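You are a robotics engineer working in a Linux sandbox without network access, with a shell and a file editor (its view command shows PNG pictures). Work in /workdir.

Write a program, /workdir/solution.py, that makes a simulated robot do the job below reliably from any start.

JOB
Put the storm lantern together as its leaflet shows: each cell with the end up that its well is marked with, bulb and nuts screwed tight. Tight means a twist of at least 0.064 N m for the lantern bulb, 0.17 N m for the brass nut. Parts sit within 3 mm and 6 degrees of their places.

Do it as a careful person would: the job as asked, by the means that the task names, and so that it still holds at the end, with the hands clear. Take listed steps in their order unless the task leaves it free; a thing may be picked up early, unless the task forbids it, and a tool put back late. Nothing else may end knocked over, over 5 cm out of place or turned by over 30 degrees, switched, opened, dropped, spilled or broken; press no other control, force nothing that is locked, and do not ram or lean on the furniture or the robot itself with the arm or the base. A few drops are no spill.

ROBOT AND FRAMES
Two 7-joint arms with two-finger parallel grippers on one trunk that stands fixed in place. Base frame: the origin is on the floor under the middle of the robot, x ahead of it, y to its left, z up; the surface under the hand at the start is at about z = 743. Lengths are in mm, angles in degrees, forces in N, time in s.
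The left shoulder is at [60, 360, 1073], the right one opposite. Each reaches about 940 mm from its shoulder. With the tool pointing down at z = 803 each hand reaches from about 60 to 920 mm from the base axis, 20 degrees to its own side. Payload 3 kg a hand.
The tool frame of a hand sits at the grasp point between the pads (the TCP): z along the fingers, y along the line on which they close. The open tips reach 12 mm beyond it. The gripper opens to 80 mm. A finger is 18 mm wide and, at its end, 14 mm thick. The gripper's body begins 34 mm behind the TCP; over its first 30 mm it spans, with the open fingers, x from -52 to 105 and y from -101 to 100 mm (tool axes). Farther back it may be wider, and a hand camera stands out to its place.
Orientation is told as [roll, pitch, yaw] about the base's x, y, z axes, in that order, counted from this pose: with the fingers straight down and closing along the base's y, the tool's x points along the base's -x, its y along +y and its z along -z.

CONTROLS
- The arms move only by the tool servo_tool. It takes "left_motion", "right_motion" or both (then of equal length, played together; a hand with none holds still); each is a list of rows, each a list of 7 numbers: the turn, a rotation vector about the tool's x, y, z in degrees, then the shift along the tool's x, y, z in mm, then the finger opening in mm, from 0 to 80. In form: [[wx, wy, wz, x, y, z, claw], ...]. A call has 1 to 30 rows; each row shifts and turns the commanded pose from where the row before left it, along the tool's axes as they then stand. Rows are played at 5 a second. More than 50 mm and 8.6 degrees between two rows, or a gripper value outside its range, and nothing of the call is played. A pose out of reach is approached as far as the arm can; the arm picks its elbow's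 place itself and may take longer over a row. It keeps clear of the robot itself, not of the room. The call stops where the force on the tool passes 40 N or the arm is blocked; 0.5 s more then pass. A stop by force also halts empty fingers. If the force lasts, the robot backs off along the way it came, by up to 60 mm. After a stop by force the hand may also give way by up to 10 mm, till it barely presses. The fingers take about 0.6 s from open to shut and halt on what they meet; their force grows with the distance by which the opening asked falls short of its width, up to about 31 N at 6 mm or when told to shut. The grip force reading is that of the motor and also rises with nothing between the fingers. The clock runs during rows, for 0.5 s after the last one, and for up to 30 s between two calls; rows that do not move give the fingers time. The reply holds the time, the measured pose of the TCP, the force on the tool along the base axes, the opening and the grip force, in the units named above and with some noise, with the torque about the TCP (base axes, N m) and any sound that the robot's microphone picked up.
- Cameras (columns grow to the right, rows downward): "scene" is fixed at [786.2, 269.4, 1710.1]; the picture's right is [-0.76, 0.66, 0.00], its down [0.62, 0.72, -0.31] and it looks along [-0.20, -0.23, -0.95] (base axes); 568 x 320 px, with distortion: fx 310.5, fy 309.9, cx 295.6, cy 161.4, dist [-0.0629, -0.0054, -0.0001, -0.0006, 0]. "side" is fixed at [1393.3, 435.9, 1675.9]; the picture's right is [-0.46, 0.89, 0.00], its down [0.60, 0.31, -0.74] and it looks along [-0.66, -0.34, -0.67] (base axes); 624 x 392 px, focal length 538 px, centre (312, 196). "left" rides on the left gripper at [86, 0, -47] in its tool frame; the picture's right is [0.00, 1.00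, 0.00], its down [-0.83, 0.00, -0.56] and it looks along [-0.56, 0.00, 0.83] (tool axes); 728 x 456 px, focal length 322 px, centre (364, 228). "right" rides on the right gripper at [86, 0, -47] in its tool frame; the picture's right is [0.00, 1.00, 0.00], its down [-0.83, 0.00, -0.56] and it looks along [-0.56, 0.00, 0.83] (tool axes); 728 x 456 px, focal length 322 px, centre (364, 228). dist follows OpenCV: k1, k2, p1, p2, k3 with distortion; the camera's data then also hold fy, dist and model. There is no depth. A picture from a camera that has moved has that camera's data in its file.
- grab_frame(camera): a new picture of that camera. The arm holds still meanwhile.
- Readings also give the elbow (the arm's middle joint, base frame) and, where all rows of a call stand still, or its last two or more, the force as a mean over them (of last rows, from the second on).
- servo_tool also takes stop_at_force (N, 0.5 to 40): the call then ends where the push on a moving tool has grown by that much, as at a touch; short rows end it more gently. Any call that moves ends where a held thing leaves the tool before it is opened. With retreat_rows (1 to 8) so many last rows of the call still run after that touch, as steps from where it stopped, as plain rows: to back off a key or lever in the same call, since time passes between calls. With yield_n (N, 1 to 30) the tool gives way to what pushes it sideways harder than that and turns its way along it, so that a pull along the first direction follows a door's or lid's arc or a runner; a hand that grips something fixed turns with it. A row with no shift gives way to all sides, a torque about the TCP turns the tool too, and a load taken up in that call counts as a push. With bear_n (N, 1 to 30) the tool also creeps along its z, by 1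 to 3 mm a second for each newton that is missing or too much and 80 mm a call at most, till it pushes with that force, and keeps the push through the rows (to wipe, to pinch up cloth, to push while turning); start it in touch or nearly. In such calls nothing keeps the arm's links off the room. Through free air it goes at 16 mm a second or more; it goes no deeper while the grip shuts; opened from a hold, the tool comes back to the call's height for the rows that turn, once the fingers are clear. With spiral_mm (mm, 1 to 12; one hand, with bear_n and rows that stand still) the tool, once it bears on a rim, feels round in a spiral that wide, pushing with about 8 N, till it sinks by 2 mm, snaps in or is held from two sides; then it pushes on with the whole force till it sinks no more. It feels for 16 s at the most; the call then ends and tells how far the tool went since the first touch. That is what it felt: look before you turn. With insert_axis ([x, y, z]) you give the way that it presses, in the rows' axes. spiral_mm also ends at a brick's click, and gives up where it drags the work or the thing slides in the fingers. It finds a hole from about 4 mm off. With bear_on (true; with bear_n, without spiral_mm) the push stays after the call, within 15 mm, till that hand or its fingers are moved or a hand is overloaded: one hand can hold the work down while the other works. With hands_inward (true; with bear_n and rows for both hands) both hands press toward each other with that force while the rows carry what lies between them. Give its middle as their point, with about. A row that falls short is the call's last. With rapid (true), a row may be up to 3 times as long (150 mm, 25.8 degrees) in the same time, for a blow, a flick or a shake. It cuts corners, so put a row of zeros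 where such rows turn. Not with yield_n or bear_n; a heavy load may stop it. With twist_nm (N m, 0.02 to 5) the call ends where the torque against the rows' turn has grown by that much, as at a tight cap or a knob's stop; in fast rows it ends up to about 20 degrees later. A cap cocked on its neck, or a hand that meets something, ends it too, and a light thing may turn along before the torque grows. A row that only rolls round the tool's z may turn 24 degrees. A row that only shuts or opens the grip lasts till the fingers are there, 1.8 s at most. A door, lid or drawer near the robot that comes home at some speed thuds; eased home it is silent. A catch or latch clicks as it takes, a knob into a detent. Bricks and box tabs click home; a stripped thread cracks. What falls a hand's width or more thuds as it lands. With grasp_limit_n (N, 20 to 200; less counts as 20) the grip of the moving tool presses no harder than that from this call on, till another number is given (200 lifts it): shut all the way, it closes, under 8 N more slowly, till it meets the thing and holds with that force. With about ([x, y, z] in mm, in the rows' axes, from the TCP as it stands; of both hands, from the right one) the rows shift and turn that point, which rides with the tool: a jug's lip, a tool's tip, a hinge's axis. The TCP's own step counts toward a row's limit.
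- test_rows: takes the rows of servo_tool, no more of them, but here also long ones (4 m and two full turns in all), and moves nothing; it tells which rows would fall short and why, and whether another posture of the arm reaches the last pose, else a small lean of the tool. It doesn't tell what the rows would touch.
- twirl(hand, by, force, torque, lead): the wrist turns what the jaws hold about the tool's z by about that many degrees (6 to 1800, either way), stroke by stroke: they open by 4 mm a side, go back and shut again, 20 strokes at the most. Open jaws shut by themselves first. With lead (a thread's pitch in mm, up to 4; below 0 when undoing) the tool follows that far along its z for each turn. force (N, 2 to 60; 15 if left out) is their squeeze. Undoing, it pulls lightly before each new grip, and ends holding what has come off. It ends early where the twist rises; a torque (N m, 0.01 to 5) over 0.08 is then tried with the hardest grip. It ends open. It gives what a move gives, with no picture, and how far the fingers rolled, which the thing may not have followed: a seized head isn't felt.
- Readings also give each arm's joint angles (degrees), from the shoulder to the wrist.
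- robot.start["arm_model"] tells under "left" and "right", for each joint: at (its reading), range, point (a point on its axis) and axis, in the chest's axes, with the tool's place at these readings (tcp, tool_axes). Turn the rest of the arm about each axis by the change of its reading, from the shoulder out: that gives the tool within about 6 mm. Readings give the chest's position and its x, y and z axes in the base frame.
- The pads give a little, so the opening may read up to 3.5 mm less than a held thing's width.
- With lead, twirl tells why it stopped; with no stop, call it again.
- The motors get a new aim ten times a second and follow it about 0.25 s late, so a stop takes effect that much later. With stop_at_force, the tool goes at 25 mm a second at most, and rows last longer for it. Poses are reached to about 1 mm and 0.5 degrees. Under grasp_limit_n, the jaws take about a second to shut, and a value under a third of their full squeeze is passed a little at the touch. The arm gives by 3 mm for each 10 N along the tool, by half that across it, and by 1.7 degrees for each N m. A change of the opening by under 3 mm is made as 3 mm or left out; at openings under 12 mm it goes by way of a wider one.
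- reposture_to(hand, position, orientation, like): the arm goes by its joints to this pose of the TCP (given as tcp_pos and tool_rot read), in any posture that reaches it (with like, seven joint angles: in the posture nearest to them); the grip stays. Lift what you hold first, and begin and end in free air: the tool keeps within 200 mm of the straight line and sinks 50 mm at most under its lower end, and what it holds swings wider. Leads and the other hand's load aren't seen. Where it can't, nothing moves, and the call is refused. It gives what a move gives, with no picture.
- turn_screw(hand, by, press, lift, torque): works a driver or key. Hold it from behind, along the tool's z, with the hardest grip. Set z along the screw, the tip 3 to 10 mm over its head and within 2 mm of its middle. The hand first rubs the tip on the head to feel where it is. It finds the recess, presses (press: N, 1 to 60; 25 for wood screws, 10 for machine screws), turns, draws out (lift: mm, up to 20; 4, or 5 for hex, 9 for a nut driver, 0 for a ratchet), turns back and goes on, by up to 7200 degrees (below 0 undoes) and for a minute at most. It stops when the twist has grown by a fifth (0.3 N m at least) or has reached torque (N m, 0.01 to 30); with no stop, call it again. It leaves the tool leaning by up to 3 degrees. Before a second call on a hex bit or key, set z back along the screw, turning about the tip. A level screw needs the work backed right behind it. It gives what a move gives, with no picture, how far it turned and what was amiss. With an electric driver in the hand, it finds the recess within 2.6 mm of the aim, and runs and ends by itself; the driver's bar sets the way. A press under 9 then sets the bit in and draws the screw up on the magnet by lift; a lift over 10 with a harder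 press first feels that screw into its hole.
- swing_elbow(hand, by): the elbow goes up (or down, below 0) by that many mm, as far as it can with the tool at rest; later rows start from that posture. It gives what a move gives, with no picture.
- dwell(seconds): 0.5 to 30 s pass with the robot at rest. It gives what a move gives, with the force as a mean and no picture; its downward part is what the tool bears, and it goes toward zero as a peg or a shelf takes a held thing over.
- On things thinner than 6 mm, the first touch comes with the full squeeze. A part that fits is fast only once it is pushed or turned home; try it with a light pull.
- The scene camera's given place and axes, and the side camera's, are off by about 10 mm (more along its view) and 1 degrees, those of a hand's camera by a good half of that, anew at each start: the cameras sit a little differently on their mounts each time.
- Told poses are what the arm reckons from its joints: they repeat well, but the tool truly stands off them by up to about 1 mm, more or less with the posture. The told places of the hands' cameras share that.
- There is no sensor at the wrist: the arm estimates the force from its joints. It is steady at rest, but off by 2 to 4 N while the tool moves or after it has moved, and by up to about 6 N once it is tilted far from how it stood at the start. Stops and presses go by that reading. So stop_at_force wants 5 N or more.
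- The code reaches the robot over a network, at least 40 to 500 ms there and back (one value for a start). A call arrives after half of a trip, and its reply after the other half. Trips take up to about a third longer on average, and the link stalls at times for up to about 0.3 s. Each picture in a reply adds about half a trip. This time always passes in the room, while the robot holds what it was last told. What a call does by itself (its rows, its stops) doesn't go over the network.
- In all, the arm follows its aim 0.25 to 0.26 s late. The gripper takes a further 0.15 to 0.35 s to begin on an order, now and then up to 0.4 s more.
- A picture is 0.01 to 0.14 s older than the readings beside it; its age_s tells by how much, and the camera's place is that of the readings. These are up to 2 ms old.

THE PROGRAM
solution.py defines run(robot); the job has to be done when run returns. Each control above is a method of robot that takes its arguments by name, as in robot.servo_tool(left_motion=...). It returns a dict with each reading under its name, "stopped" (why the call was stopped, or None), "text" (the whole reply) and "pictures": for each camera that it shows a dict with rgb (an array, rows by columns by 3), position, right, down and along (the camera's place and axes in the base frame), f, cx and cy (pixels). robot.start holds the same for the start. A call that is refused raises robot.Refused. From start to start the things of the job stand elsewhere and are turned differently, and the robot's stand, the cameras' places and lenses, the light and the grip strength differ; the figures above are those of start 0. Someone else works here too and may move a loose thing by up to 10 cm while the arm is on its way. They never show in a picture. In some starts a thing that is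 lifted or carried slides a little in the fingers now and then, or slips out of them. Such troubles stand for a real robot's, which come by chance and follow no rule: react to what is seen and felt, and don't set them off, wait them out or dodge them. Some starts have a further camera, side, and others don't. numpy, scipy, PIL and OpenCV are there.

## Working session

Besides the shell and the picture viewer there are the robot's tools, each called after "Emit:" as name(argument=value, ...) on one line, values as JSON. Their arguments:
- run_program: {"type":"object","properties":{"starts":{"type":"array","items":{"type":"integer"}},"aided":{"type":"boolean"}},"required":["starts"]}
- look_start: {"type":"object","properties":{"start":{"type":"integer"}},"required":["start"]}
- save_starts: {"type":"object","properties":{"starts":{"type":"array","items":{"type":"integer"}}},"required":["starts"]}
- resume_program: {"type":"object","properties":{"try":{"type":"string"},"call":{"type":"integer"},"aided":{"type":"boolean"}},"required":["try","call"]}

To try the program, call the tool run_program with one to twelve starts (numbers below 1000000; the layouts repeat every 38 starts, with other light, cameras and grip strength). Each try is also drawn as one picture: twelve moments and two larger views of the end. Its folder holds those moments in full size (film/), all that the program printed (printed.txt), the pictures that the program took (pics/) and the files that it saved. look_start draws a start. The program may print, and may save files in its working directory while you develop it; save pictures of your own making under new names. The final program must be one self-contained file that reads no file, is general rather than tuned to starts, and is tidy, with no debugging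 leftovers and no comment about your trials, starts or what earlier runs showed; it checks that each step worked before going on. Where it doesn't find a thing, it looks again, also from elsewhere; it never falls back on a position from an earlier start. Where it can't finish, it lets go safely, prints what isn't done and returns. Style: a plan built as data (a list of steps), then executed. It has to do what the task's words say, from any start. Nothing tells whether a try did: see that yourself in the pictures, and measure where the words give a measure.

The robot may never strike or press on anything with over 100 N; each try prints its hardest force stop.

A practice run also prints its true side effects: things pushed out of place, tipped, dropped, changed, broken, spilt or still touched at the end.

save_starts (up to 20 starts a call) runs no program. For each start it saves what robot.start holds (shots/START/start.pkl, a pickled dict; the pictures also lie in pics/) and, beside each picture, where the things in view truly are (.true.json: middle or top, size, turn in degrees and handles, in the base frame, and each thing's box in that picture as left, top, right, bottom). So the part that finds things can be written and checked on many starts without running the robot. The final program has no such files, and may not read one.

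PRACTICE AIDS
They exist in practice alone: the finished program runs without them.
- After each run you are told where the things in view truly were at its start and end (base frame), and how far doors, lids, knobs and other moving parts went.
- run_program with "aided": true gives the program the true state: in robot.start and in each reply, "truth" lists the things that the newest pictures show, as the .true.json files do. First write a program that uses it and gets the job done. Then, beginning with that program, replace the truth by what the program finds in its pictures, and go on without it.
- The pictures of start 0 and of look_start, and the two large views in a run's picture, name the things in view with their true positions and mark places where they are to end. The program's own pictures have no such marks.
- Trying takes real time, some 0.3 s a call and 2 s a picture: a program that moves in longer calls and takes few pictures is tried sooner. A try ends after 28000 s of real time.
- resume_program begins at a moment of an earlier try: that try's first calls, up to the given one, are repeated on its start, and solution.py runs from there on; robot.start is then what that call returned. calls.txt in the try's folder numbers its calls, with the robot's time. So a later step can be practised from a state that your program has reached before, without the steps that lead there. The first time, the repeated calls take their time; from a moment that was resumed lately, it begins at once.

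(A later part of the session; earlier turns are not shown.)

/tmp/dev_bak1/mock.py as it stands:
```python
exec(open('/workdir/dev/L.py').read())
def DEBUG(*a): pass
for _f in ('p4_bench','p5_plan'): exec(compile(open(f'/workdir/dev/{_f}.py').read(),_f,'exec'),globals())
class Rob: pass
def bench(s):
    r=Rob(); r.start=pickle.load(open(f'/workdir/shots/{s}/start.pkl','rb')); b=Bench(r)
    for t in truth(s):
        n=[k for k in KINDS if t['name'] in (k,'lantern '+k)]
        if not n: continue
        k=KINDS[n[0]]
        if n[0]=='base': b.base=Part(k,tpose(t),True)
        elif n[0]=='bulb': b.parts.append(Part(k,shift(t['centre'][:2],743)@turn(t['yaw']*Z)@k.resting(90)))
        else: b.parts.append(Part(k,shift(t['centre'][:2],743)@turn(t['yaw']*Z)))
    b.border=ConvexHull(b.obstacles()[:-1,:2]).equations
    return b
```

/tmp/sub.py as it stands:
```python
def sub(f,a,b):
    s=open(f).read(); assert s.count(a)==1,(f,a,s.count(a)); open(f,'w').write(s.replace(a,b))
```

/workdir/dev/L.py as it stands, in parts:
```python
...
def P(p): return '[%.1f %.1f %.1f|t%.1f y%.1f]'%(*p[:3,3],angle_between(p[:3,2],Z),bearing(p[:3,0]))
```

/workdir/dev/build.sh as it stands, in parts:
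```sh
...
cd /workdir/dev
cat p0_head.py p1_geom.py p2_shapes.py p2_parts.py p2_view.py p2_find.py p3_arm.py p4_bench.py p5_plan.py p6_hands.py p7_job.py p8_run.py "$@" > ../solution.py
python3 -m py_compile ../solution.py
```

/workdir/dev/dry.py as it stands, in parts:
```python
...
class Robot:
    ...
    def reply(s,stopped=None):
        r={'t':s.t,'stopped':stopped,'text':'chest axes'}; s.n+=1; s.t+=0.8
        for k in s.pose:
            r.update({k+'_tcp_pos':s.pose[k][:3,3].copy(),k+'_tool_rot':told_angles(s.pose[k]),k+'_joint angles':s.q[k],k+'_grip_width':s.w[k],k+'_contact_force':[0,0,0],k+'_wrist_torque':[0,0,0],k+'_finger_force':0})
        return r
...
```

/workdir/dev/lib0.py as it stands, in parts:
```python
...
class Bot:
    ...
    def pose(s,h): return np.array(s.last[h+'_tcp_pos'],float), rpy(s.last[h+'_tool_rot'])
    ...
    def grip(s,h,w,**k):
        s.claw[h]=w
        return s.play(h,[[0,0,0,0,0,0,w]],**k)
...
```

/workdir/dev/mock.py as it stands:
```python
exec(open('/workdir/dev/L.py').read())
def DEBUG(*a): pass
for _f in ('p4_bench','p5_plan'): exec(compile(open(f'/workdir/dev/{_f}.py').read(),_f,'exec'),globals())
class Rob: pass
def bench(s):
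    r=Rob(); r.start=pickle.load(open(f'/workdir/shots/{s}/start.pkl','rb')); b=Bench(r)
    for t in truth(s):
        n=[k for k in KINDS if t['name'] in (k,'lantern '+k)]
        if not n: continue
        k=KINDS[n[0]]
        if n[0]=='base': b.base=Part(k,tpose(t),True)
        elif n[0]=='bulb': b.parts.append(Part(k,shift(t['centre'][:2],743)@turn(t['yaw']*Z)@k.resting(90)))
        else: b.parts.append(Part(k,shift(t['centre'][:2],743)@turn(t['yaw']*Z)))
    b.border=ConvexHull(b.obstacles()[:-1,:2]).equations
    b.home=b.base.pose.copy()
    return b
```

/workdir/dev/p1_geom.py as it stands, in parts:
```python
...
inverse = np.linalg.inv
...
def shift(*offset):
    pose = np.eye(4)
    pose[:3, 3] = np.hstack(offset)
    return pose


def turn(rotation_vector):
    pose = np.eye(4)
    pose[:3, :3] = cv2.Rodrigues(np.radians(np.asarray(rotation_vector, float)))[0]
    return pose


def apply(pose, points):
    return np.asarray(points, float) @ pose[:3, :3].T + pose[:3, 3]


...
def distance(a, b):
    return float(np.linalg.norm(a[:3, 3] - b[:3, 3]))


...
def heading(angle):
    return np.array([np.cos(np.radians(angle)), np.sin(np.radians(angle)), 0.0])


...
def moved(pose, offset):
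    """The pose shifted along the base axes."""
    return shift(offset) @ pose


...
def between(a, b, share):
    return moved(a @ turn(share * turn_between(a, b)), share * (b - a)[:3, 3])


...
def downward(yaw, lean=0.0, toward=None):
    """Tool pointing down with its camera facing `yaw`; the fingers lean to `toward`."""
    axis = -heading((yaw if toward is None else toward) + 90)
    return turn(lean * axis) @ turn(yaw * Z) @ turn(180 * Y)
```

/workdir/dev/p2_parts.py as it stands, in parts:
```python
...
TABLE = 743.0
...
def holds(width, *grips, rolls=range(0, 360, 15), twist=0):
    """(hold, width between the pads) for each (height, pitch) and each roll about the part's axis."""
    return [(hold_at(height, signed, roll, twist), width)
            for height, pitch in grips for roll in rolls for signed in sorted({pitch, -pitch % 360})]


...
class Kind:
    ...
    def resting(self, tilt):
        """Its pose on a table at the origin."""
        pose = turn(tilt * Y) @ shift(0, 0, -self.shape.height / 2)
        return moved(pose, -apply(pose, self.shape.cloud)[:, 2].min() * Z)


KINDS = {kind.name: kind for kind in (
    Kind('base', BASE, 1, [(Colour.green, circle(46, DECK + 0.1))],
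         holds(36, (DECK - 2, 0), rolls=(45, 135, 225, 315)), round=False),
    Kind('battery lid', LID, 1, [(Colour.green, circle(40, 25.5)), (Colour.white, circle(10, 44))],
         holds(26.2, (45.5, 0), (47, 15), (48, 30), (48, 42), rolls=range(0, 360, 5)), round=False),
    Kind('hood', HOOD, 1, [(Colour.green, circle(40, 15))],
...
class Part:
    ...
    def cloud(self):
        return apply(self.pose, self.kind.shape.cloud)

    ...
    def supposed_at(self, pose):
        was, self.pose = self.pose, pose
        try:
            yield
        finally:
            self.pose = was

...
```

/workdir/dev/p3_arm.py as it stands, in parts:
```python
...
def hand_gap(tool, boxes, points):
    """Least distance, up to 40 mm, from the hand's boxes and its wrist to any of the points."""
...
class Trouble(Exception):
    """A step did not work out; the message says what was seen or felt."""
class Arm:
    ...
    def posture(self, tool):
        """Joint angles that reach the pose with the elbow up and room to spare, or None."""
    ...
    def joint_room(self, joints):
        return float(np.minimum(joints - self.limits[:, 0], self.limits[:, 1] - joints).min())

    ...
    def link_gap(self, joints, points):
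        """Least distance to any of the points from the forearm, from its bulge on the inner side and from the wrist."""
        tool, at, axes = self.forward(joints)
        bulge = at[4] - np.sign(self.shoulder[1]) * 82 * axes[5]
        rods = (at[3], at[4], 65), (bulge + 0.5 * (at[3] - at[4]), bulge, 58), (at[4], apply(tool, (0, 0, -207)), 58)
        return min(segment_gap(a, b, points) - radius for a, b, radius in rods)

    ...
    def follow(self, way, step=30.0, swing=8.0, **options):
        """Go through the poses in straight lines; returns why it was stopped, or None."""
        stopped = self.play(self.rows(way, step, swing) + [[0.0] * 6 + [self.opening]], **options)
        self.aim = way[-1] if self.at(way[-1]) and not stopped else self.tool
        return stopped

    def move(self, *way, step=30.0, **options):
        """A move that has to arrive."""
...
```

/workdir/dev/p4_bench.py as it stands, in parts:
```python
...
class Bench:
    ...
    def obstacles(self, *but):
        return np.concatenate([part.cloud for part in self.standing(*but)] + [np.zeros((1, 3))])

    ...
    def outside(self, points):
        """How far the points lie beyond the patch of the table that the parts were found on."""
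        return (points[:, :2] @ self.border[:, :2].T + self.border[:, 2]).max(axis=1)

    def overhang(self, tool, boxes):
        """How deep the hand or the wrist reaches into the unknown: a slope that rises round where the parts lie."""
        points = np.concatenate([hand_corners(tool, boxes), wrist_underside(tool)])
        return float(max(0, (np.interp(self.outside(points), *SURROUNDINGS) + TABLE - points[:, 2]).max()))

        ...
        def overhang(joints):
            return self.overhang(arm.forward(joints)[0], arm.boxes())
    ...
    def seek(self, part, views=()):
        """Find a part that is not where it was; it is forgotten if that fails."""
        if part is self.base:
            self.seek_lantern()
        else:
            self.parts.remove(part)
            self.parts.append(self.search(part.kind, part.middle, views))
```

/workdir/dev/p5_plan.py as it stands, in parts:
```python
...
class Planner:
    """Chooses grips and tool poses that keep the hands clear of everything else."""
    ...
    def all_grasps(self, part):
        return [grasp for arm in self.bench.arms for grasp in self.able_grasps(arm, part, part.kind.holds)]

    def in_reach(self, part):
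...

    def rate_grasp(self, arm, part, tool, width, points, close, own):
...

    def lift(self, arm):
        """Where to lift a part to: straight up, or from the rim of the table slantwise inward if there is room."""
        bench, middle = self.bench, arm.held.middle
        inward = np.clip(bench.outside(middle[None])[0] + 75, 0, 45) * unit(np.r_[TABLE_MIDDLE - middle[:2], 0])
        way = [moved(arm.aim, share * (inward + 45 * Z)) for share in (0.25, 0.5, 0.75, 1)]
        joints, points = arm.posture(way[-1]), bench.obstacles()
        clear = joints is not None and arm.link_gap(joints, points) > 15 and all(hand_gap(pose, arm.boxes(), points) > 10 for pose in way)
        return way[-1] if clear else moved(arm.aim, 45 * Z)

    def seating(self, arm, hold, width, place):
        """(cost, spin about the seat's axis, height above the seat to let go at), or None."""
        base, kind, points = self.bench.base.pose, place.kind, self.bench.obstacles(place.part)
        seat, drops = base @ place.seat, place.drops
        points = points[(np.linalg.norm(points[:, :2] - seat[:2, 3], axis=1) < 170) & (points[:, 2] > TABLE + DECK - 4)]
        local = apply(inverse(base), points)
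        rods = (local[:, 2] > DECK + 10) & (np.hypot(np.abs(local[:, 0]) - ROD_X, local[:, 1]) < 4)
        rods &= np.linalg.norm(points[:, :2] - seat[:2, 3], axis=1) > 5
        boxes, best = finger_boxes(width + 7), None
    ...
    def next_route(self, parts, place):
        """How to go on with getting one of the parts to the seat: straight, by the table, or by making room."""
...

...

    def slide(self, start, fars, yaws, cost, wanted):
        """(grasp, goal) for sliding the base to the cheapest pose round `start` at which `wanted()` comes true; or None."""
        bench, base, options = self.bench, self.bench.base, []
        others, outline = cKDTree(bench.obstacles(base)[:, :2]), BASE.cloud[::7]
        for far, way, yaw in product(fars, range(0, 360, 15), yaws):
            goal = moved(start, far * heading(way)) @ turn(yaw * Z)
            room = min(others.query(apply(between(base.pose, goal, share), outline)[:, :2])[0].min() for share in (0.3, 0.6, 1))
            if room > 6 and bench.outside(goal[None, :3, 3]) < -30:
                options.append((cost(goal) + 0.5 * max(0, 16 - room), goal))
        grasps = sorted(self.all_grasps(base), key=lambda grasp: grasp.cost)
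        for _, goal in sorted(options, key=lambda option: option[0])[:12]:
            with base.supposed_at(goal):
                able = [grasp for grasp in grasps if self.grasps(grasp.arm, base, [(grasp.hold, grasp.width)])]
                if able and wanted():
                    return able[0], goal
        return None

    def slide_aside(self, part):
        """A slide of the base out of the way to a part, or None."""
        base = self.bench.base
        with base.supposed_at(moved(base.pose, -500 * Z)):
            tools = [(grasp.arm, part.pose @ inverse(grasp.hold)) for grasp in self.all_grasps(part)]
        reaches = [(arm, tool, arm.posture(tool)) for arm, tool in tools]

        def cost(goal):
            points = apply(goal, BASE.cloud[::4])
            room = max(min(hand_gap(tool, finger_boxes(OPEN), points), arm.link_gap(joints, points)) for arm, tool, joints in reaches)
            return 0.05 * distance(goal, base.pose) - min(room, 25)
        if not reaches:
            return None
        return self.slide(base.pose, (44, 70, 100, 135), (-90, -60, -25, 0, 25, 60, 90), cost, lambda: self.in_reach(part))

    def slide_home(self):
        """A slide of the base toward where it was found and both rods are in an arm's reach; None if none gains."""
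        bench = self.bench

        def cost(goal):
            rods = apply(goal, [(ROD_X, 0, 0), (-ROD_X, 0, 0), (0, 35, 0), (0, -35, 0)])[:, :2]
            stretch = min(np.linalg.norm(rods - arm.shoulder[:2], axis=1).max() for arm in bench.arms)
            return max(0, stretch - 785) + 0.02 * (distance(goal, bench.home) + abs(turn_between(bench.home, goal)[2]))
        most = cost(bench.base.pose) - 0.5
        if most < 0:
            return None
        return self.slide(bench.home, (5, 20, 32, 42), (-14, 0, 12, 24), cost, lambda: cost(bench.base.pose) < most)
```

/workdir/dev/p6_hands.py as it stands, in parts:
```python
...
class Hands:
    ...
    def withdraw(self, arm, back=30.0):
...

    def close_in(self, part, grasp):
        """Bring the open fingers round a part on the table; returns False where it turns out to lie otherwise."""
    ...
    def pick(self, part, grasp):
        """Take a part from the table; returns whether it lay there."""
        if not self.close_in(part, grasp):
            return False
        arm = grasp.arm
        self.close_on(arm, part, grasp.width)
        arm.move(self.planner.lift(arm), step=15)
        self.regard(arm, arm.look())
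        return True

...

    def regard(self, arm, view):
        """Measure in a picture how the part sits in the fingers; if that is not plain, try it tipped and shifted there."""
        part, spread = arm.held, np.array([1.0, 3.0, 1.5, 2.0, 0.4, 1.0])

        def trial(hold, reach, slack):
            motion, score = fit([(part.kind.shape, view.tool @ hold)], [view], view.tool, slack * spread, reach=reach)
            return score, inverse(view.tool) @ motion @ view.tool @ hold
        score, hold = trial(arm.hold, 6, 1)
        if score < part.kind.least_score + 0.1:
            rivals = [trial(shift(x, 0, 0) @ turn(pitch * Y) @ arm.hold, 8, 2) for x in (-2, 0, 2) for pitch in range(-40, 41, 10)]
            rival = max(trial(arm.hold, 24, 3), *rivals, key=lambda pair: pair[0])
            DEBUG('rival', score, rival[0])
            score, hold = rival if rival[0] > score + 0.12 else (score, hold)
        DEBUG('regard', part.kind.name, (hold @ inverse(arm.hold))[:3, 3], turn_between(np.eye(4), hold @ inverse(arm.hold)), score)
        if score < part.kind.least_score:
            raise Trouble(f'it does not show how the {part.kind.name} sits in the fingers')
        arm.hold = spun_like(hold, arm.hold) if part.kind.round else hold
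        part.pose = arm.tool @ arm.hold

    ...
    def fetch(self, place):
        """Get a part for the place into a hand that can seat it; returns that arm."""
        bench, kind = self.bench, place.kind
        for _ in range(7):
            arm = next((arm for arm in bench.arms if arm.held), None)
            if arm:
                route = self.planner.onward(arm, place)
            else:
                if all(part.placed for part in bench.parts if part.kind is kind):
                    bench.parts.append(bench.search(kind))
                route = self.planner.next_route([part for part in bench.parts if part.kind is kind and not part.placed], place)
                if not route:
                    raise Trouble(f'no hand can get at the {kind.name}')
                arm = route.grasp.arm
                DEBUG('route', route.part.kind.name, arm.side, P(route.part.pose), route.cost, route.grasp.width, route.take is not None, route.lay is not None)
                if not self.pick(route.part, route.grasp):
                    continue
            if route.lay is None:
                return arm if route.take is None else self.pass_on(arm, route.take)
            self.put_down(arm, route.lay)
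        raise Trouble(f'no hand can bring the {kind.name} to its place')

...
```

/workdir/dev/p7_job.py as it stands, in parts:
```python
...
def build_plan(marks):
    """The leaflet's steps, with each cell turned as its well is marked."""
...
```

View /tmp/m.png

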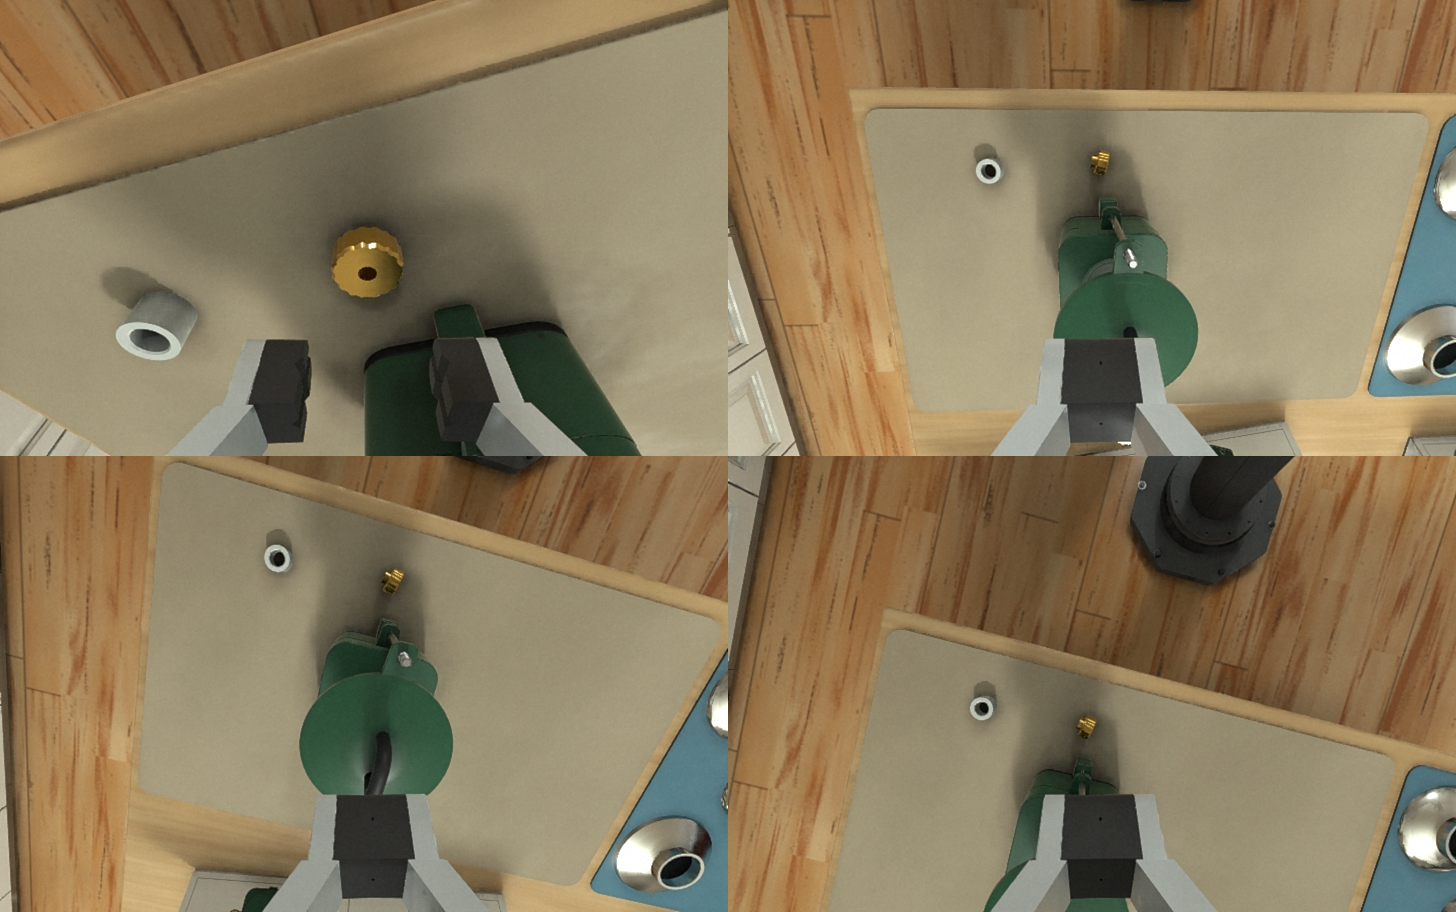

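```bash
cd /workdir/dev; cp p5_plan.py /tmp/p5_v2.py; cp p6_hands.py /tmp/p6_v2.py; cat > /tmp/ed3.py <<'E'
exec(open('/tmp/sub.py').read())
f='p5_plan.py'
s=open(f).read(); a=s.index('    def lift(self, arm):'); b=s.index('    def seating(')
s=s[:a]+'''    def lift(self, arm):
        """The way to lift a part: low, and from the rim of the table inward as far as there is room."""
        bench, middle, points, boxes = self.bench, arm.held.middle, self.bench.obstacles(), arm.boxes()
        steps = [np.zeros(3)] + [far * heading(way) for far in (30, 55, 85) for way in range(0, 360, 30)]
        costs = np.maximum(bench.outside(middle + steps), -90) + 0.2 * np.linalg.norm(steps, axis=1)
        for step, rise in product([steps[k] for k in np.argsort(costs) if costs[k] < costs[0]], (10, 30, 45)):
            way = [moved(arm.aim, share * step + (rise + share * (45 - rise)) * Z) for share in np.linspace(0, 1, 6)]
            if all(hand_gap(pose, boxes, points) > 10 and not bench.overhang(pose, boxes) for pose in way[1:]):
                joints = arm.posture(way[-1])
                if joints is not None and arm.joint_room(joints) > 8 and arm.link_gap(joints, points) > 15:
                    return way[0], way[-1]
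        return moved(arm.aim, 45 * Z),

'''+s[b:]
a=s.index('    def slide(self, start'); b=s.index('    def slide_aside(')
s=s[:a]+'''    def slide(self, part, grasps, goals, cost, wanted):
        """(grasp, goal) for sliding a part to the cheapest of the goals at which `wanted()` comes true; or None."""
        points, outline, options = self.bench.obstacles(part), part.kind.shape.cloud[::7], []
        others = cKDTree(points[:, :2])
        for goal in goals:
            room = min(others.query(apply(between(part.pose, goal, share), outline)[:, :2])[0].min() for share in (0.3, 0.6, 1))
            options += [(cost(goal) + 0.5 * max(0, 16 - room), goal)] if room > 6 else []
        grasps = sorted(grasps, key=lambda grasp: grasp.cost)
        for _, goal in sorted(options, key=lambda option: option[0])[:12]:
            with part.supposed_at(goal):
                able = next((grasp for grasp in grasps if self.rate_grasp(
                    grasp.arm, part, goal @ inverse(grasp.hold), grasp.width, points, points, part.cloud)), None)
                if able and wanted():
                    return able, goal
        return None

    def slide_base(self, start, fars, yaws, cost, wanted):
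        """The like for the empty base, to a pose round `start`."""
        base = self.bench.base
        goals = [moved(start, far * heading(way)) @ turn(yaw * Z) for far, way, yaw in product(fars, range(0, 360, 15), yaws)]
        goals = [goal for goal in goals if self.bench.outside(goal[None, :3, 3]) < -30]
        return self.slide(base, self.all_grasps(base), goals, cost, wanted)

'''+s[b:]
s=s.replace("return self.slide(base.pose, (44","return self.slide_base(base.pose, (44").replace("return self.slide(bench.home, (5","return self.slide_base(bench.home, (5")
s+='''

    def drag_out(self, part):
        """(grasp, goal) for pinching a part that lies too awkwardly for its usual grips, and drawing it into the open; or None."""
        bench, middle, points = self.bench, part.middle, self.bench.obstacles(part)
        others, grasps = cKDTree(points[:, :2]), []
        for arm, yaw, lean in product(bench.arms, range(0, 360, 15), (0, 20, -20, 38, -38, 53, -53)):
            tool = shift(middle[:2], max(middle[2], TABLE + 16)) @ downward(yaw, lean)
            width = 2 * np.abs((part.cloud - middle) @ tool[:3, 1]).max()
            grasps.append(self.rate_grasp(arm, part, tool, width, points, points, part.cloud))
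        goals = [moved(part.pose, far * heading(way)) for far, way in product((50, 80, 110, 140), range(0, 360, 15))]
        goals = [goal for goal in goals if bench.outside(goal[None, :3, 3]) < max(0, bench.outside(middle[None]))]

        def cost(goal):
            to_lantern = np.hypot(*(goal - bench.base.pose)[:2, 3])
            return 0.1 * distance(goal, part.pose) - 0.3 * min(to_lantern, 200) - 0.3 * min(others.query(goal[:2, 3])[0], 70)
        return self.slide(part, filter(None, grasps), goals, cost, lambda: self.in_reach(part))'''
s=s.replace('\n\n\n    def drag_out','\n\n    def drag_out')+'\n'
open(f,'w').write(s)
f='p6_hands.py'
sub(f,"arm.move(self.planner.lift(arm), step=15)","arm.move(*self.planner.lift(arm), step=15)")
sub(f,'''    def regard(self, arm, view):''','''    def drag_out(self, parts):
        """Pinch one of the parts however it lies, draw it over the table into the open, and find it anew."""
        part, drag = next(((part, drag) for part in parts if (drag := self.planner.drag_out(part))), (None, None))
        if not drag:
            raise Trouble(f'no hand can get at the {parts[0].kind.name}')
        grasp, goal = drag
        arm = grasp.arm
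        DEBUG('drag', part.kind.name, P(part.pose), P(part.pose @ inverse(grasp.hold)), P(goal), grasp.width, grasp.cost)
        if self.close_in(part, grasp):
            arm.grip(0)
            arm.follow([moved(arm.aim, 2 * Z), moved(goal, 2 * Z) @ inverse(grasp.hold)], step=5, stop_at_force=12)
            DEBUG('dragged', arm.width, arm.reply['stopped'])
            part.pose = arm.tool @ grasp.hold
            arm.grip(grasp.opening)
            self.withdraw(arm)
            self.bench.seek(part)

    def regard(self, arm, view):''')
sub(f,'''                route = self.planner.next_route([part for part in bench.parts if part.kind is kind and not part.placed], place)
                if not route:
                    raise Trouble(f'no hand can get at the {kind.name}')
''','''                parts = [part for part in bench.parts if part.kind is kind and not part.placed]
                route = self.planner.next_route(parts, place)
                if not route:
                    self.drag_out(parts)
                    continue
''')
E
python3 /tmp/ed3.py; cat > /tmp/t161.py <<'E'
exec(open('/workdir/dev/mock.py').read())
for _f in ('p6_hands','p7_job','p8_run'): exec(compile(open(f'/workdir/dev/{_f}.py').read(),_f,'exec'),globals())
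def built(s,base=None):
    b=bench(s); 
    if base is not None: b.base.pose=base
    plan=build_plan([1,-1,1,-1]); places=[]
    for st in plan:
        if st.place and all(st.place is not p for p in places): places.append(st.place)
    for pl in places[:-1]:
        p=[p for p in b.parts if p.kind is pl.kind and not p.placed][0]; p.placed=True; p.pose=b.base.pose@pl.seat; pl.part=p
    return b,Planner(b),[p for p in b.parts if not p.placed][0],places[-1]
if __name__=='__main__':
    b,pl,n,place=built(9,shift(745,-214,743)@turn(1*Z))
    b.parts.append(Part(KINDS['bulb stand'],shift(640,-345,743)))
    for tilt in (90,75):
      for yaw in (100,80,60,45,20):
        n.pose=shift(636,-224,743)@turn(yaw*Z)@n.kind.resting(tilt); t=time.time()
        r=pl.in_reach(n); d=None if r else pl.drag_out(n)
        print(tilt,yaw,r,d and (d[0].arm.side,round(d[0].width),round(d[0].cost),P(n.pose@inverse(d[0].hold)),P(d[1])),'%.0fs'%(time.time()-t))
        if d:
            with n.supposed_at(d[1]): r=pl.next_route([n],place); print('    then',r and (r.grasp.arm.side,r.take is not None,r.lay is not None and P(r.lay)))
E
python3 /tmp/t161.py
```

```text
90 100 False ('right', 27, 24, '[635.7 -223.8 759.5|t142.0 y-30.0]', '[637.4 -91.9 755.1|t90.0 y100.0]') 7s
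    then ('left', False, '[662.6 -5.5 747.9|t40.0 y-120.0]')
90 80 True None 0s
90 60 True None 0s
90 45 True None 0s
90 20 True None 0s
75 100 False ('right', 27, 24, '[635.7 -223.8 759.5|t142.0 y-30.0]', '[637.4 -91.7 753.0|t75.0 y100.0]') 7s
    then ('left', False, '[660.0 -70.0 743.0|t0.0 y-90.0]')
75 80 False ('right', 24, 24, '[635.7 -223.8 759.5|t142.0 y-30.0]', '[634.6 -91.7 753.0|t75.0 y80.0]') 7s
    then ('left', False, '[660.0 -70.0 743.0|t0.0 y-90.0]')
75 60 True None 0s
75 45 True None 0s
75 20 True None 0s
```

```bash
cd /workdir/dev; cat > /tmp/cov.py <<'E'
__name__='x'
exec(open('/tmp/t161.py').read())
s=int(sys.argv[1]); b,pl,n,place=built(s); rng=np.random.default_rng(s); C=cKDTree(b.obstacles(n)[b.obstacles(n)[:,2]<770][:,:2])
print(P(b.base.pose))
for gap in (16,35,60):
    row=[]
    for a in range(0,360,30):
        r=40
        while C.query((b.base.pose[:3,3]+r*heading(a))[:2])[0]<gap: r+=2
        out=''
        for tilt in (0,180,90,90):
            n.pose=shift(b.base.pose[:3,3]+r*heading(a))@turn(rng.uniform(0,360)*Z)@n.kind.resting(tilt)
            out+='o' if pl.in_reach(n) else 'd' if pl.drag_out(n) else '-'
        row.append(out)
    print(s,gap,' '.join(row),flush=True)
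E
timeout 570 python3 /tmp/cov.py 1 & timeout 570 python3 /tmp/cov.py 9; wait
```

```text
[742.0 -219.0 743.0|t0.0 y0.0]
9 16 ---- ---- ---- ---o oooo ---- ---o ---o oood ---o --o- ----
9 35 ---- ---- oo-- oodd oood oodo oooo oooo oood oooo oodd ood-
```

```bash
cd /workdir/dev; cat > /tmp/tl.py <<'E'
exec(open('/workdir/dev/mock.py').read())
for s in map(int,sys.argv[1:]):
    b=bench(s); pl=Planner(b); out=[]
    for p in b.parts:
        if not p.kind.holds: continue
        a=min(b.arms,key=lambda a:np.linalg.norm(a.shoulder-p.middle)); g=pl.grasps(a,p,p.kind.holds[:24])
        if not g: continue
        g=g[0]; a.aim=a.tool=p.pose@inverse(g.hold); a.held,a.hold,a.width=p,g.hold,g.width; t=time.time()
        w=pl.lift(a); st=(w[-1]-a.aim)[:3,3]; a.held=None
        out.append('%s %d>%d r%d %.1fs'%(p.kind.name[-4:],b.outside(p.middle[None])[0],b.outside((p.middle+st)[None])[0],(w[0]-a.aim)[2,3],time.time()-t))
    print(s,' | '.join(out))
E
python3 /tmp/tl.py 0 1 2 9 34; cat dbg.py | head -70; cat build.sh res.py
```

```text
0 cell -16>-16 r45 0.1s | cell -16>-89 r10 0.0s | cell -41>-88 r10 0.0s | cell -59>-89 r10 0.0s |  lid -54>-78 r10 0.0s | cone -69>-99 r10 0.0s | lobe -29>-73 r30 0.0s | hood -49>-96 r10 0.0s |  nut -45>-92 r30 0.0s |  nut -43>-98 r30 0.0s
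1 cell -16>-40 r10 0.0s | cell -45>-91 r30 0.0s | cell -62>-90 r10 0.0s | cell -65>-95 r10 0.0s |  lid -49>-74 r10 0.1s | cone -118>-118 r45 0.0s | lobe -29>-76 r45 0.0s | hood -49>-98 r10 0.0s |  nut -31>-86 r30 0.0s |  nut -80>-107 r10 0.0s
2 cell -16>-92 r10 0.0s | cell -16>-100 r10 0.0s | cell -29>-113 r10 0.0s |  lid -61>-90 r10 0.0s | cone -30>-85 r30 0.0s | lobe -29>-83 r10 0.0s | hood -49>-73 r30 0.0s |  nut -12>-95 r30 0.0s |  nut -93>-93 r45 0.0s
9 cell -16>-53 r10 0.0s | cell -19>-67 r10 0.1s | cell -16>-74 r10 0.0s | cell -77>-99 r10 0.0s | cone -88>-88 r45 0.0s | lobe -29>-72 r10 0.1s | hood -49>-73 r30 0.0s |  nut -12>-12 r45 0.1s
34 cell -16>-40 r10 0.1s | cell -70>-100 r10 0.0s | cell -16>-47 r10 0.1s | cell -76>-105 r10 0.0s | cone -21>-103 r45 0.0s | lobe -108>-108 r45 0.0s | hood -49>-87 r10 0.0s |  nut -11>-74 r30 0.0s


import pickle as _pk, time as _tm, os as _os, traceback as _tb
_VIEWS=[]; _LOG=open('log.txt','w')
def DEBUG(*a):
    print('%.0f'%max(x.reply['t'] for x in _B[0].arms), '#%d'%(len(_VIEWS)-1), *[np.round(x,2) if isinstance(x,(float,np.ndarray,np.floating)) else x for x in a],file=_LOG,flush=True)
def look(self):
    r=self.robot.grab_frame(camera=self.side); pic=r['pictures'][self.side]
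    v=View(self,pic)
    _VIEWS.append(dict(side=self.side,tool=self.tool.copy(),width=self.width,pic={k:pic[k] for k in pic if k!='rgb'},t=self.reply['t'],mount=self.mount_error.copy(),
        jpg=cv2.imencode('.png',np.asarray(pic['rgb']))[1],truth=r.get('truth'),
        held=self.held and (self.held.kind.name,self.hold.copy()),tag=TAG[0],parts=_B and [(p.kind.name,p.pose.copy(),p.placed) for p in _B[0].standing()]))
    v.n=len(_VIEWS)-1
    return v
Arm.look=look
TAG=['']; _B=[]
def SAVE():
    _pk.dump(_VIEWS,open('views.pkl','wb'))
def STATE(b,name):
    _pk.dump(dict(t=max(a.reply['t'] for a in b.arms),base=b.base.pose,parts=[(p.kind.name,p.pose,p.placed) for p in b.parts],border=b.border,marks=b.marks,mount=[a.mount_error for a in b.arms],
      arms=[(a.opening,a.held and b.parts.index(a.held),a.hold,a.aim) for a in b.arms]),open(name+'.pkl','wb'))
    DEBUG('STATE',name)
def RESTORE(b,f):
    d=_pk.load(open(f,'rb')); b.base=Part(KINDS['base'],d['base'],True); b.parts=[Part(KINDS[n],p,pl) for n,p,pl in d['parts']]; b.border=d['border']; b.marks=d['marks']; b.home=b.base.pose
    for a,m,(o,h,hold,aim) in zip(b.arms,d['mount'],d['arms']): a.mount_error=m; a.opening=o; a.held=None if h is None else b.parts[h]; a.hold=hold
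def P(p): return '[%.1f %.1f %.1f|t%.1f y%.1f]'%(*p[:3,3],angle_between(p[:3,2],Z),bearing(p[:3,0]))

def TRUE(arm,place,gently):
    if not _DEEP[0] or not gently: return ''
    arm.look(); return [(t['name'][-4:],t['yaw'],t['centre'][2],t['tilt']) for t in _VIEWS[-1]['truth'] or [] if t['name'] in('brass nut','lantern bulb','lantern base') and t['centre'][2]>800]
_DEEP=[0]

def TRACE(): return str(__import__('sys').exc_info()[1])+' @ '+' < '.join('%s:%d'%(f.name,f.lineno) for f in _tb.extract_tb(__import__('sys').exc_info()[2])[::-1])
def MARK(plan):
    b=_B[0]; k=sum(s.done for s in plan); TAG[0]=plan[k].title
    _pk.dump(dict(t=max(a.reply['t'] for a in b.arms),base=b.base.pose,parts=[(p.kind.name,p.pose,p.placed) for p in b.parts],border=b.border,marks=b.marks,mount=[a.mount_error for a in b.arms],
      arms=[(a.opening,a.held and b.parts.index(a.held),a.hold,a.aim) for a in b.arms],k=k,calls=_N[0],
      places=[(0,0)]*_K[0]+[(s.place and s.place.part in b.parts and [b.parts.index(s.place.part)],s.place and s.place.turns) for s in plan]),open('k%02d.pkl'%(k+_K[0]),'wb'))
    return 'k%d call %d'%(k+_K[0],_N[0])
_K=[0]
_N=[0]
class _Counted:
    def __init__(s,r): s.r=r
    def __getattr__(s,n):
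        v=getattr(s.r,n)
        if n in('start','Refused'): return v
        def f(**k):
            out=v(**k); _N[0]+=1
            snd=__import__('re').findall(r'[^\n]*(?:sound|microphone|thud|click|crack|hear)[^\n]*',out.get('text',''))
            if out.get('stopped') and not k.get('stop_at_force') and not k.get('twist_nm') or snd: DEBUG('CALL',_N[0],n,out.get('stopped'),snd)
            return out
        return f
_run=run; _init=Bench.__init__
def _binit(s,r): _init(s,r); _B[:]=[s]
Bench.__init__=_binit
def run(robot):
    t=_tm.time()
    try: _run(_Counted(robot))
    except SystemExit: pass
    except Exception: print(_tb.format_exc()[-900:])
    finally: SAVE(); print('real %.0f cpu %.0f'%(_tm.time()-t,_tm.process_time()))
Arm.force=property(lambda a: np.array(a.reply[a.side+'_contact_force'],float))
#!/bin/bash
# build.sh tailfile -> solution.py
cd /workdir/dev
cat p0_head.py p1_geom.py p2_shapes.py p2_parts.py p2_view.py p2_find.py p3_arm.py p4_bench.py p5_plan.py p6_hands.py p7_job.py p8_run.py "$@" > ../solution.py
python3 -m py_compile ../solution.py

def RESUME(run,k):
    global build_plan
    f='/workdir/runs/%s/k%02d.pkl'%(run,k); d=_pk.load(open(f,'rb')); _K[0]=k; _N[0]=d['calls']; bp=build_plan
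    def clean(p):
        q=p.copy(); q[:3,:3]=Rotation.from_matrix(p[:3,:3]).as_matrix(); return q
    def survey(b):
        RESTORE(b,f)
        for p in [b.base,*b.parts]: p.pose=clean(p.pose)
    def plan(marks):
        pl=bp(marks)
        for s,(i,t) in zip(pl,d['places']):
            if i: s.place.part=_B[0].parts[i[0]]; s.place.turns=t
        return pl[k:]
    Bench.survey=survey; build_plan=plan
```

```bash
cd /workdir/dev; (timeout 500 python3 -u dry.py 9 0 1 2 3 > /tmp/dA.txt 2>&1 & timeout 500 python3 -u dry.py 34 29 4 5 6 > /tmp/dB.txt 2>&1; wait); cat /tmp/dA.txt /tmp/dB.txt | grep -v "^    t .*" | cut -c1-160; grep -c UNREACH /tmp/dA.txt /tmp/dB.txt; ./build.sh dbg.py
```

```text
start 9    hidden brass nut [879.0 -193.0 743.0|t0.0 y111.0] None [692.5 -169.5 743.0|t0.0 y60.0]
   hidden brass nut [879.0 -193.0 743.0|t0.0 y111.0] [715.5 87.4 747.9|t40.0 y73.5] None
   home [761.3 -213.8 743.0|t0.0 y0.0]
The lantern is put together.
start 0 The lantern is put together.
start 1 The lantern is put together.
start 2 The lantern is put together.
start 3 The lantern is put together.
start 34    hidden brass nut [913.0 -213.0 743.0|t0.0 y118.0] None [767.0 -79.4 743.0|t0.0 y96.0]
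   hidden brass nut [913.0 -213.0 743.0|t0.0 y118.0] [640.0 -290.0 743.0|t0.0 y180.0] None
   home [765.6 -161.0 743.0|t0.0 y-8.0]
   home [761.4 -150.9 743.0|t0.0 y-8.0]
The lantern is put together.
start 29    hidden cell [882.0 -22.0 743.0|t0.0 y-170.0] [580.0 90.0 743.0|t0.0 y-90.0] None
The lantern is put together.
start 4 The lantern is put together.
start 5 The lantern is put together.
start 6 The lantern is put together.
/tmp/dA.txt:0
/tmp/dB.txt:0
```

Emit:
run_program(starts=[161,114])

```text
start 161: the program ran to its end; ended at 2107 s after 1032 calls; force stops 0; side effects: none; picture: runs/050_start161/film.png
truly, at the start (base frame, mm): lantern base middle [742.0, -219.0, 829.0], turned 0.0 degrees; lantern cell middle [617.0, 33.0, 774.0], turned -12.0 degrees; lantern cell middle [632.0, -127.0, 774.0], turned 6.0 degrees; lantern cell middle [765.0, 192.0, 774.0], turned 23.0 degrees; lantern cell middle [688.0, 19.0, 774.0], turned -28.0 degrees; battery lid middle [841.0, 43.0, 765.0], turned -90.0 degrees; reflector cone middle [697.0, -71.0, 751.0], turned 41.0 degrees; lantern globe middle [701.0, -353.0, 781.0], turned 36.0 degrees; lantern hood middle [866.0, -375.0, 770.0], turned 83.0 degrees; lantern bulb middle [796.0, -93.0, 758.0], turned 94.0 degrees; brass nut middle [633.0, -242.0, 751.0], turned 166.0 degrees; brass nut middle [879.0, -193.0, 751.0], turned 111.0 degrees; large tier middle [653.0, 207.0, 756.0], turned -90.0 degrees; auger cap middle [625.0, 313.0, 757.0], turned -90.0 degrees; small tier middle [757.0, 281.0, 756.0], turned -90.0 degrees; thumb nut middle [625.0, 383.0, 751.0], turned -90.0 degrees
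truly, at the end (base frame, mm): lantern base middle [743.0, -214.0, 829.0], turned 1.0 degrees; lantern cell middle [765.0, -191.0, 780.0], turned 35.0 degrees; lantern cell middle [720.0, -237.0, 780.0], turned 55.0 degrees; lantern cell middle [720.0, -191.0, 780.0], turned 9.0 degrees; lantern cell middle [765.0, -237.0, 780.0], turned 33.0 degrees; battery lid middle [743.0, -214.0, 813.0], turned 1.0 degrees; reflector cone middle [743.0, -215.0, 825.0], turned -57.0 degrees; lantern globe middle [743.0, -214.0, 855.0], turned -19.0 degrees; lantern hood middle [743.0, -214.0, 914.0], turned 0.0 degrees; lantern bulb middle [743.0, -214.0, 850.0], turned -127.0 degrees; brass nut middle [681.0, -215.0, 906.0], turned -166.0 degrees; brass nut middle [805.0, -214.0, 906.0], turned 136.0 degrees
Trouble as I put on the reflector cone: the right arm stopped in row 6 (right hand): the held thing left the tool; the commanded pose is now the measured one.
The lantern is put together.
real 2918 cpu 199

start 114: the program ran to its end; ended at 1584 s after 797 calls; force stops 0; side effects: none; picture: runs/050_start114/film.png
truly, at the start (base frame, mm): lantern base middle [562.0, -34.0, 829.0], turned -73.0 degrees; lantern cell middle [792.0, 155.0, 774.0], turned 101.0 degrees; lantern cell middle [731.0, 157.0, 774.0], turned 51.0 degrees; lantern cell middle [765.0, 93.0, 774.0], turned -156.0 degrees; lantern cell middle [745.0, -35.0, 774.0], turned 150.0 degrees; battery lid middle [733.0, -149.0, 765.0], turned -17.0 degrees; reflector cone middle [631.0, 104.0, 751.0], turned -74.0 degrees; lantern globe middle [339.0, 145.0, 781.0], turned 129.0 degrees; lantern hood middle [355.0, -87.0, 770.0], turned 63.0 degrees; lantern bulb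 middle [442.0, 67.0, 758.0], turned 10.0 degrees; brass nut middle [423.0, 129.0, 751.0], turned 75.0 degrees; brass nut middle [352.0, 65.0, 751.0], turned -94.0 degrees; spinner crank middle [700.0, -564.0, 1028.0], turned to 0.0 degrees (shut 0.0, open 360.0); storm lantern leaflet middle [525.0, -369.0, 873.0], turned 170.0 degrees; lid middle [880.0, -570.0, 1093.0], turned 80.0 degrees; salad oil bottle middle [880.0, -570.0, 999.0], turned 80.0 degrees
truly, at the end (base frame, mm): lantern base middle [563.0, -34.0, 829.0], turned -77.0 degrees; lantern cell middle [546.0, -61.0, 780.0], turned -8.0 degrees; lantern cell middle [536.0, -17.0, 780.0], turned 11.0 degrees; lantern cell middle [581.0, -7.0, 780.0], turned 55.0 degrees; lantern cell middle [591.0, -52.0, 780.0], turned 130.0 degrees; battery lid middle [564.0, -34.0, 813.0], turned 103.0 degrees; reflector cone middle [563.0, -35.0, 825.0], turned -16.0 degrees; lantern globe middle [564.0, -34.0, 855.0], turned 177.0 degrees; lantern hood middle [564.0, -35.0, 914.0], turned 103.0 degrees; lantern bulb middle [564.0, -34.0, 850.0], turned -32.0 degrees; brass nut middle [577.0, -95.0, 906.0], turned -171.0 degrees; brass nut middle [549.0, 26.0, 906.0], turned 0.0 degrees; spinner crank middle [700.0, -564.0, 1028.0], turned to 0.0 degrees (shut 0.0, open 360.0); storm lantern leaflet middle [525.0, -369.0, 873.0], turned 170.0 degrees
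truly, parts that move: spinner crank turns from 0 (shut) to 360 (open) degrees: 0 at the start, 0 to 0 on the way, 0 at the end
Trouble as I put in a cell with its plus end up: the right arm stopped (right hand): the held thing left the tool; the commanded pose is now the measured one.
The lantern is put together.
real 2333 cpu 123
```

```bash
cd /workdir/dev; cp final_v2.py /tmp/keep_v2.py; grep -n "STEP\|route\|hidden\|TROUBLE\|home" ../runs/050_start161/log.txt | cut -c1-190 | tail -50
```

```text
26:79 #19 STEP bring everything within reach k0 call 47
27:79 #19 hidden brass nut [879.8 -192.2 742.4|t0.0 y-0.0] None [682.1 -183.7 743.8|t0.0 y25.1]
35:137 #22 hidden bulb [797.5 -119.2 758.7|t89.7 y96.0] None [720.2 -205.2 743.4|t0.1 y-0.3]
40:167 #25 hidden brass nut [879.8 -192.2 742.4|t0.0 y-0.0] None [681.8 -183.4 743.3|t0.0 y24.5]
45:200 #28 hidden bulb [797.5 -119.2 758.7|t89.7 y96.0] None [720.0 -205.8 743.3|t0.1 y-0.7]
50:230 #31 hidden brass nut [879.8 -192.2 742.4|t0.0 y-0.0] None [708.5 -163.6 743.2|t0.2 y-0.6]
55:264 #34 hidden brass nut [879.8 -192.2 742.4|t0.0 y-0.0] [760.0 130.0 743.0|t0.0 y-30.0] None
67:325 #38 home [744.0 -213.9 743.0|t0.0 y0.1]
72:353 #41 STEP put in a cell with its plus end up k1 call 150
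73:353 #41 route cell right [632.1 -126.3 742.2|t0.1 y-0.0] 11.68 32.4 False False
87:408 #49 route cell right [617.2 33.2 743.6|t0.1 y0.0] 11.92 32.4 False False
102:458 #55 STEP press that cell home k2 call 193
106:470 #56 STEP put in a cell with its plus end up k3 call 201
107:470 #56 route cell right [713.8 -122.9 743.6|t0.1 y-0.0] 11.46 32.4 False False
122:520 #62 STEP press that cell home k4 call 225
126:531 #63 STEP put in a cell with its minus end up k5 call 233
127:531 #63 route cell left [688.4 19.4 743.1|t0.1 y-0.0] 30.03 32.4 True False
153:644 #73 STEP press that cell home k6 call 285
157:655 #74 STEP put in a cell with its minus end up k7 call 293
158:655 #74 route cell left [765.2 192.4 743.8|t0.0 y0.0] 27.62 32.4 True False
183:765 #84 STEP press that cell home k8 call 345
187:777 #85 STEP put on the battery lid k9 call 353
188:777 #85 route battery lid left [841.5 43.0 742.8|t0.2 y89.4] 7.46 26.2 False True
198:835 #89 route battery lid right [680.0 50.0 743.0|t0.0 y0.0] 5.79 26.2 False False
218:906 #97 STEP put on the reflector cone k10 call 411
219:906 #97 route reflector cone right [697.1 -70.5 744.1|t0.0 y-0.0] 6.84 44 False False
226:932 #100 TROUBLE the right arm stopped in row 6 (right hand): the held thing left the tool; the commanded pose is now the measured one @ rise:1015 < travel:1040 < go:1059 < go_over:1062 
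235:953 #106 route reflector cone right [696.1 -71.7 742.3|t0.0 y0.0] 6.83 44 False False
252:1003 #113 STEP set the bulb in its socket k11 call 467
253:1003 #113 route bulb right [797.5 -119.2 758.7|t89.7 y96.0] 13.48 30.2 False True
261:1054 #117 route bulb left [671.2 -10.0 758.1|t90.0 y90.0] 3.86 30.2 True False
285:1153 #127 STEP screw the bulb tight k12 call 536
304:1277 #128 STEP put on the globe k13 call 609
305:1277 #128 route globe right [701.5 -352.5 742.6|t0.2 y0.0] 5.4 58.5 False False
322:1320 #135 STEP put on the hood k14 call 635
323:1320 #135 route hood right [868.1 -375.2 741.8|t0.1 y82.9] 7.37 36 False True
331:1370 #139 route hood right [700.0 -10.0 737.0|t0.0 y90.0] 5.74 8 False False
334:1376 #140 route hood right [700.2 -9.0 742.2|t0.1 y89.4] 5.76 8 False False
353:1422 #148 STEP set the first nut on its rod k15 call 688
354:1422 #148 route brass nut left [760.0 130.0 743.0|t0.0 y-30.0] 2.98 24.2 False True
363:1484 #152 route brass nut right [680.0 30.0 743.0|t0.0 y0.0] 11.75 24.2 False False
380:1537 #158 STEP run the first nut down k16 call 741
401:1687 #159 STEP set the second nut on its rod k17 call 818
402:1687 #159 route brass nut right [633.4 -241.8 743.0|t0.0 y0.0] 15.63 24.2 False True
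414:1748 #163 route brass nut right [660.0 -70.0 743.0|t0.0 y30.0] 10.68 24.2 False False
428:1790 #169 STEP run the second nut down k18 call 866
449:1950 #170 STEP screw the second nut tight k19 call 949
459:1997 #174 STEP screw the first nut tight k20 call 973
469:2048 #178 STEP go over the second nut again k21 call 999
```

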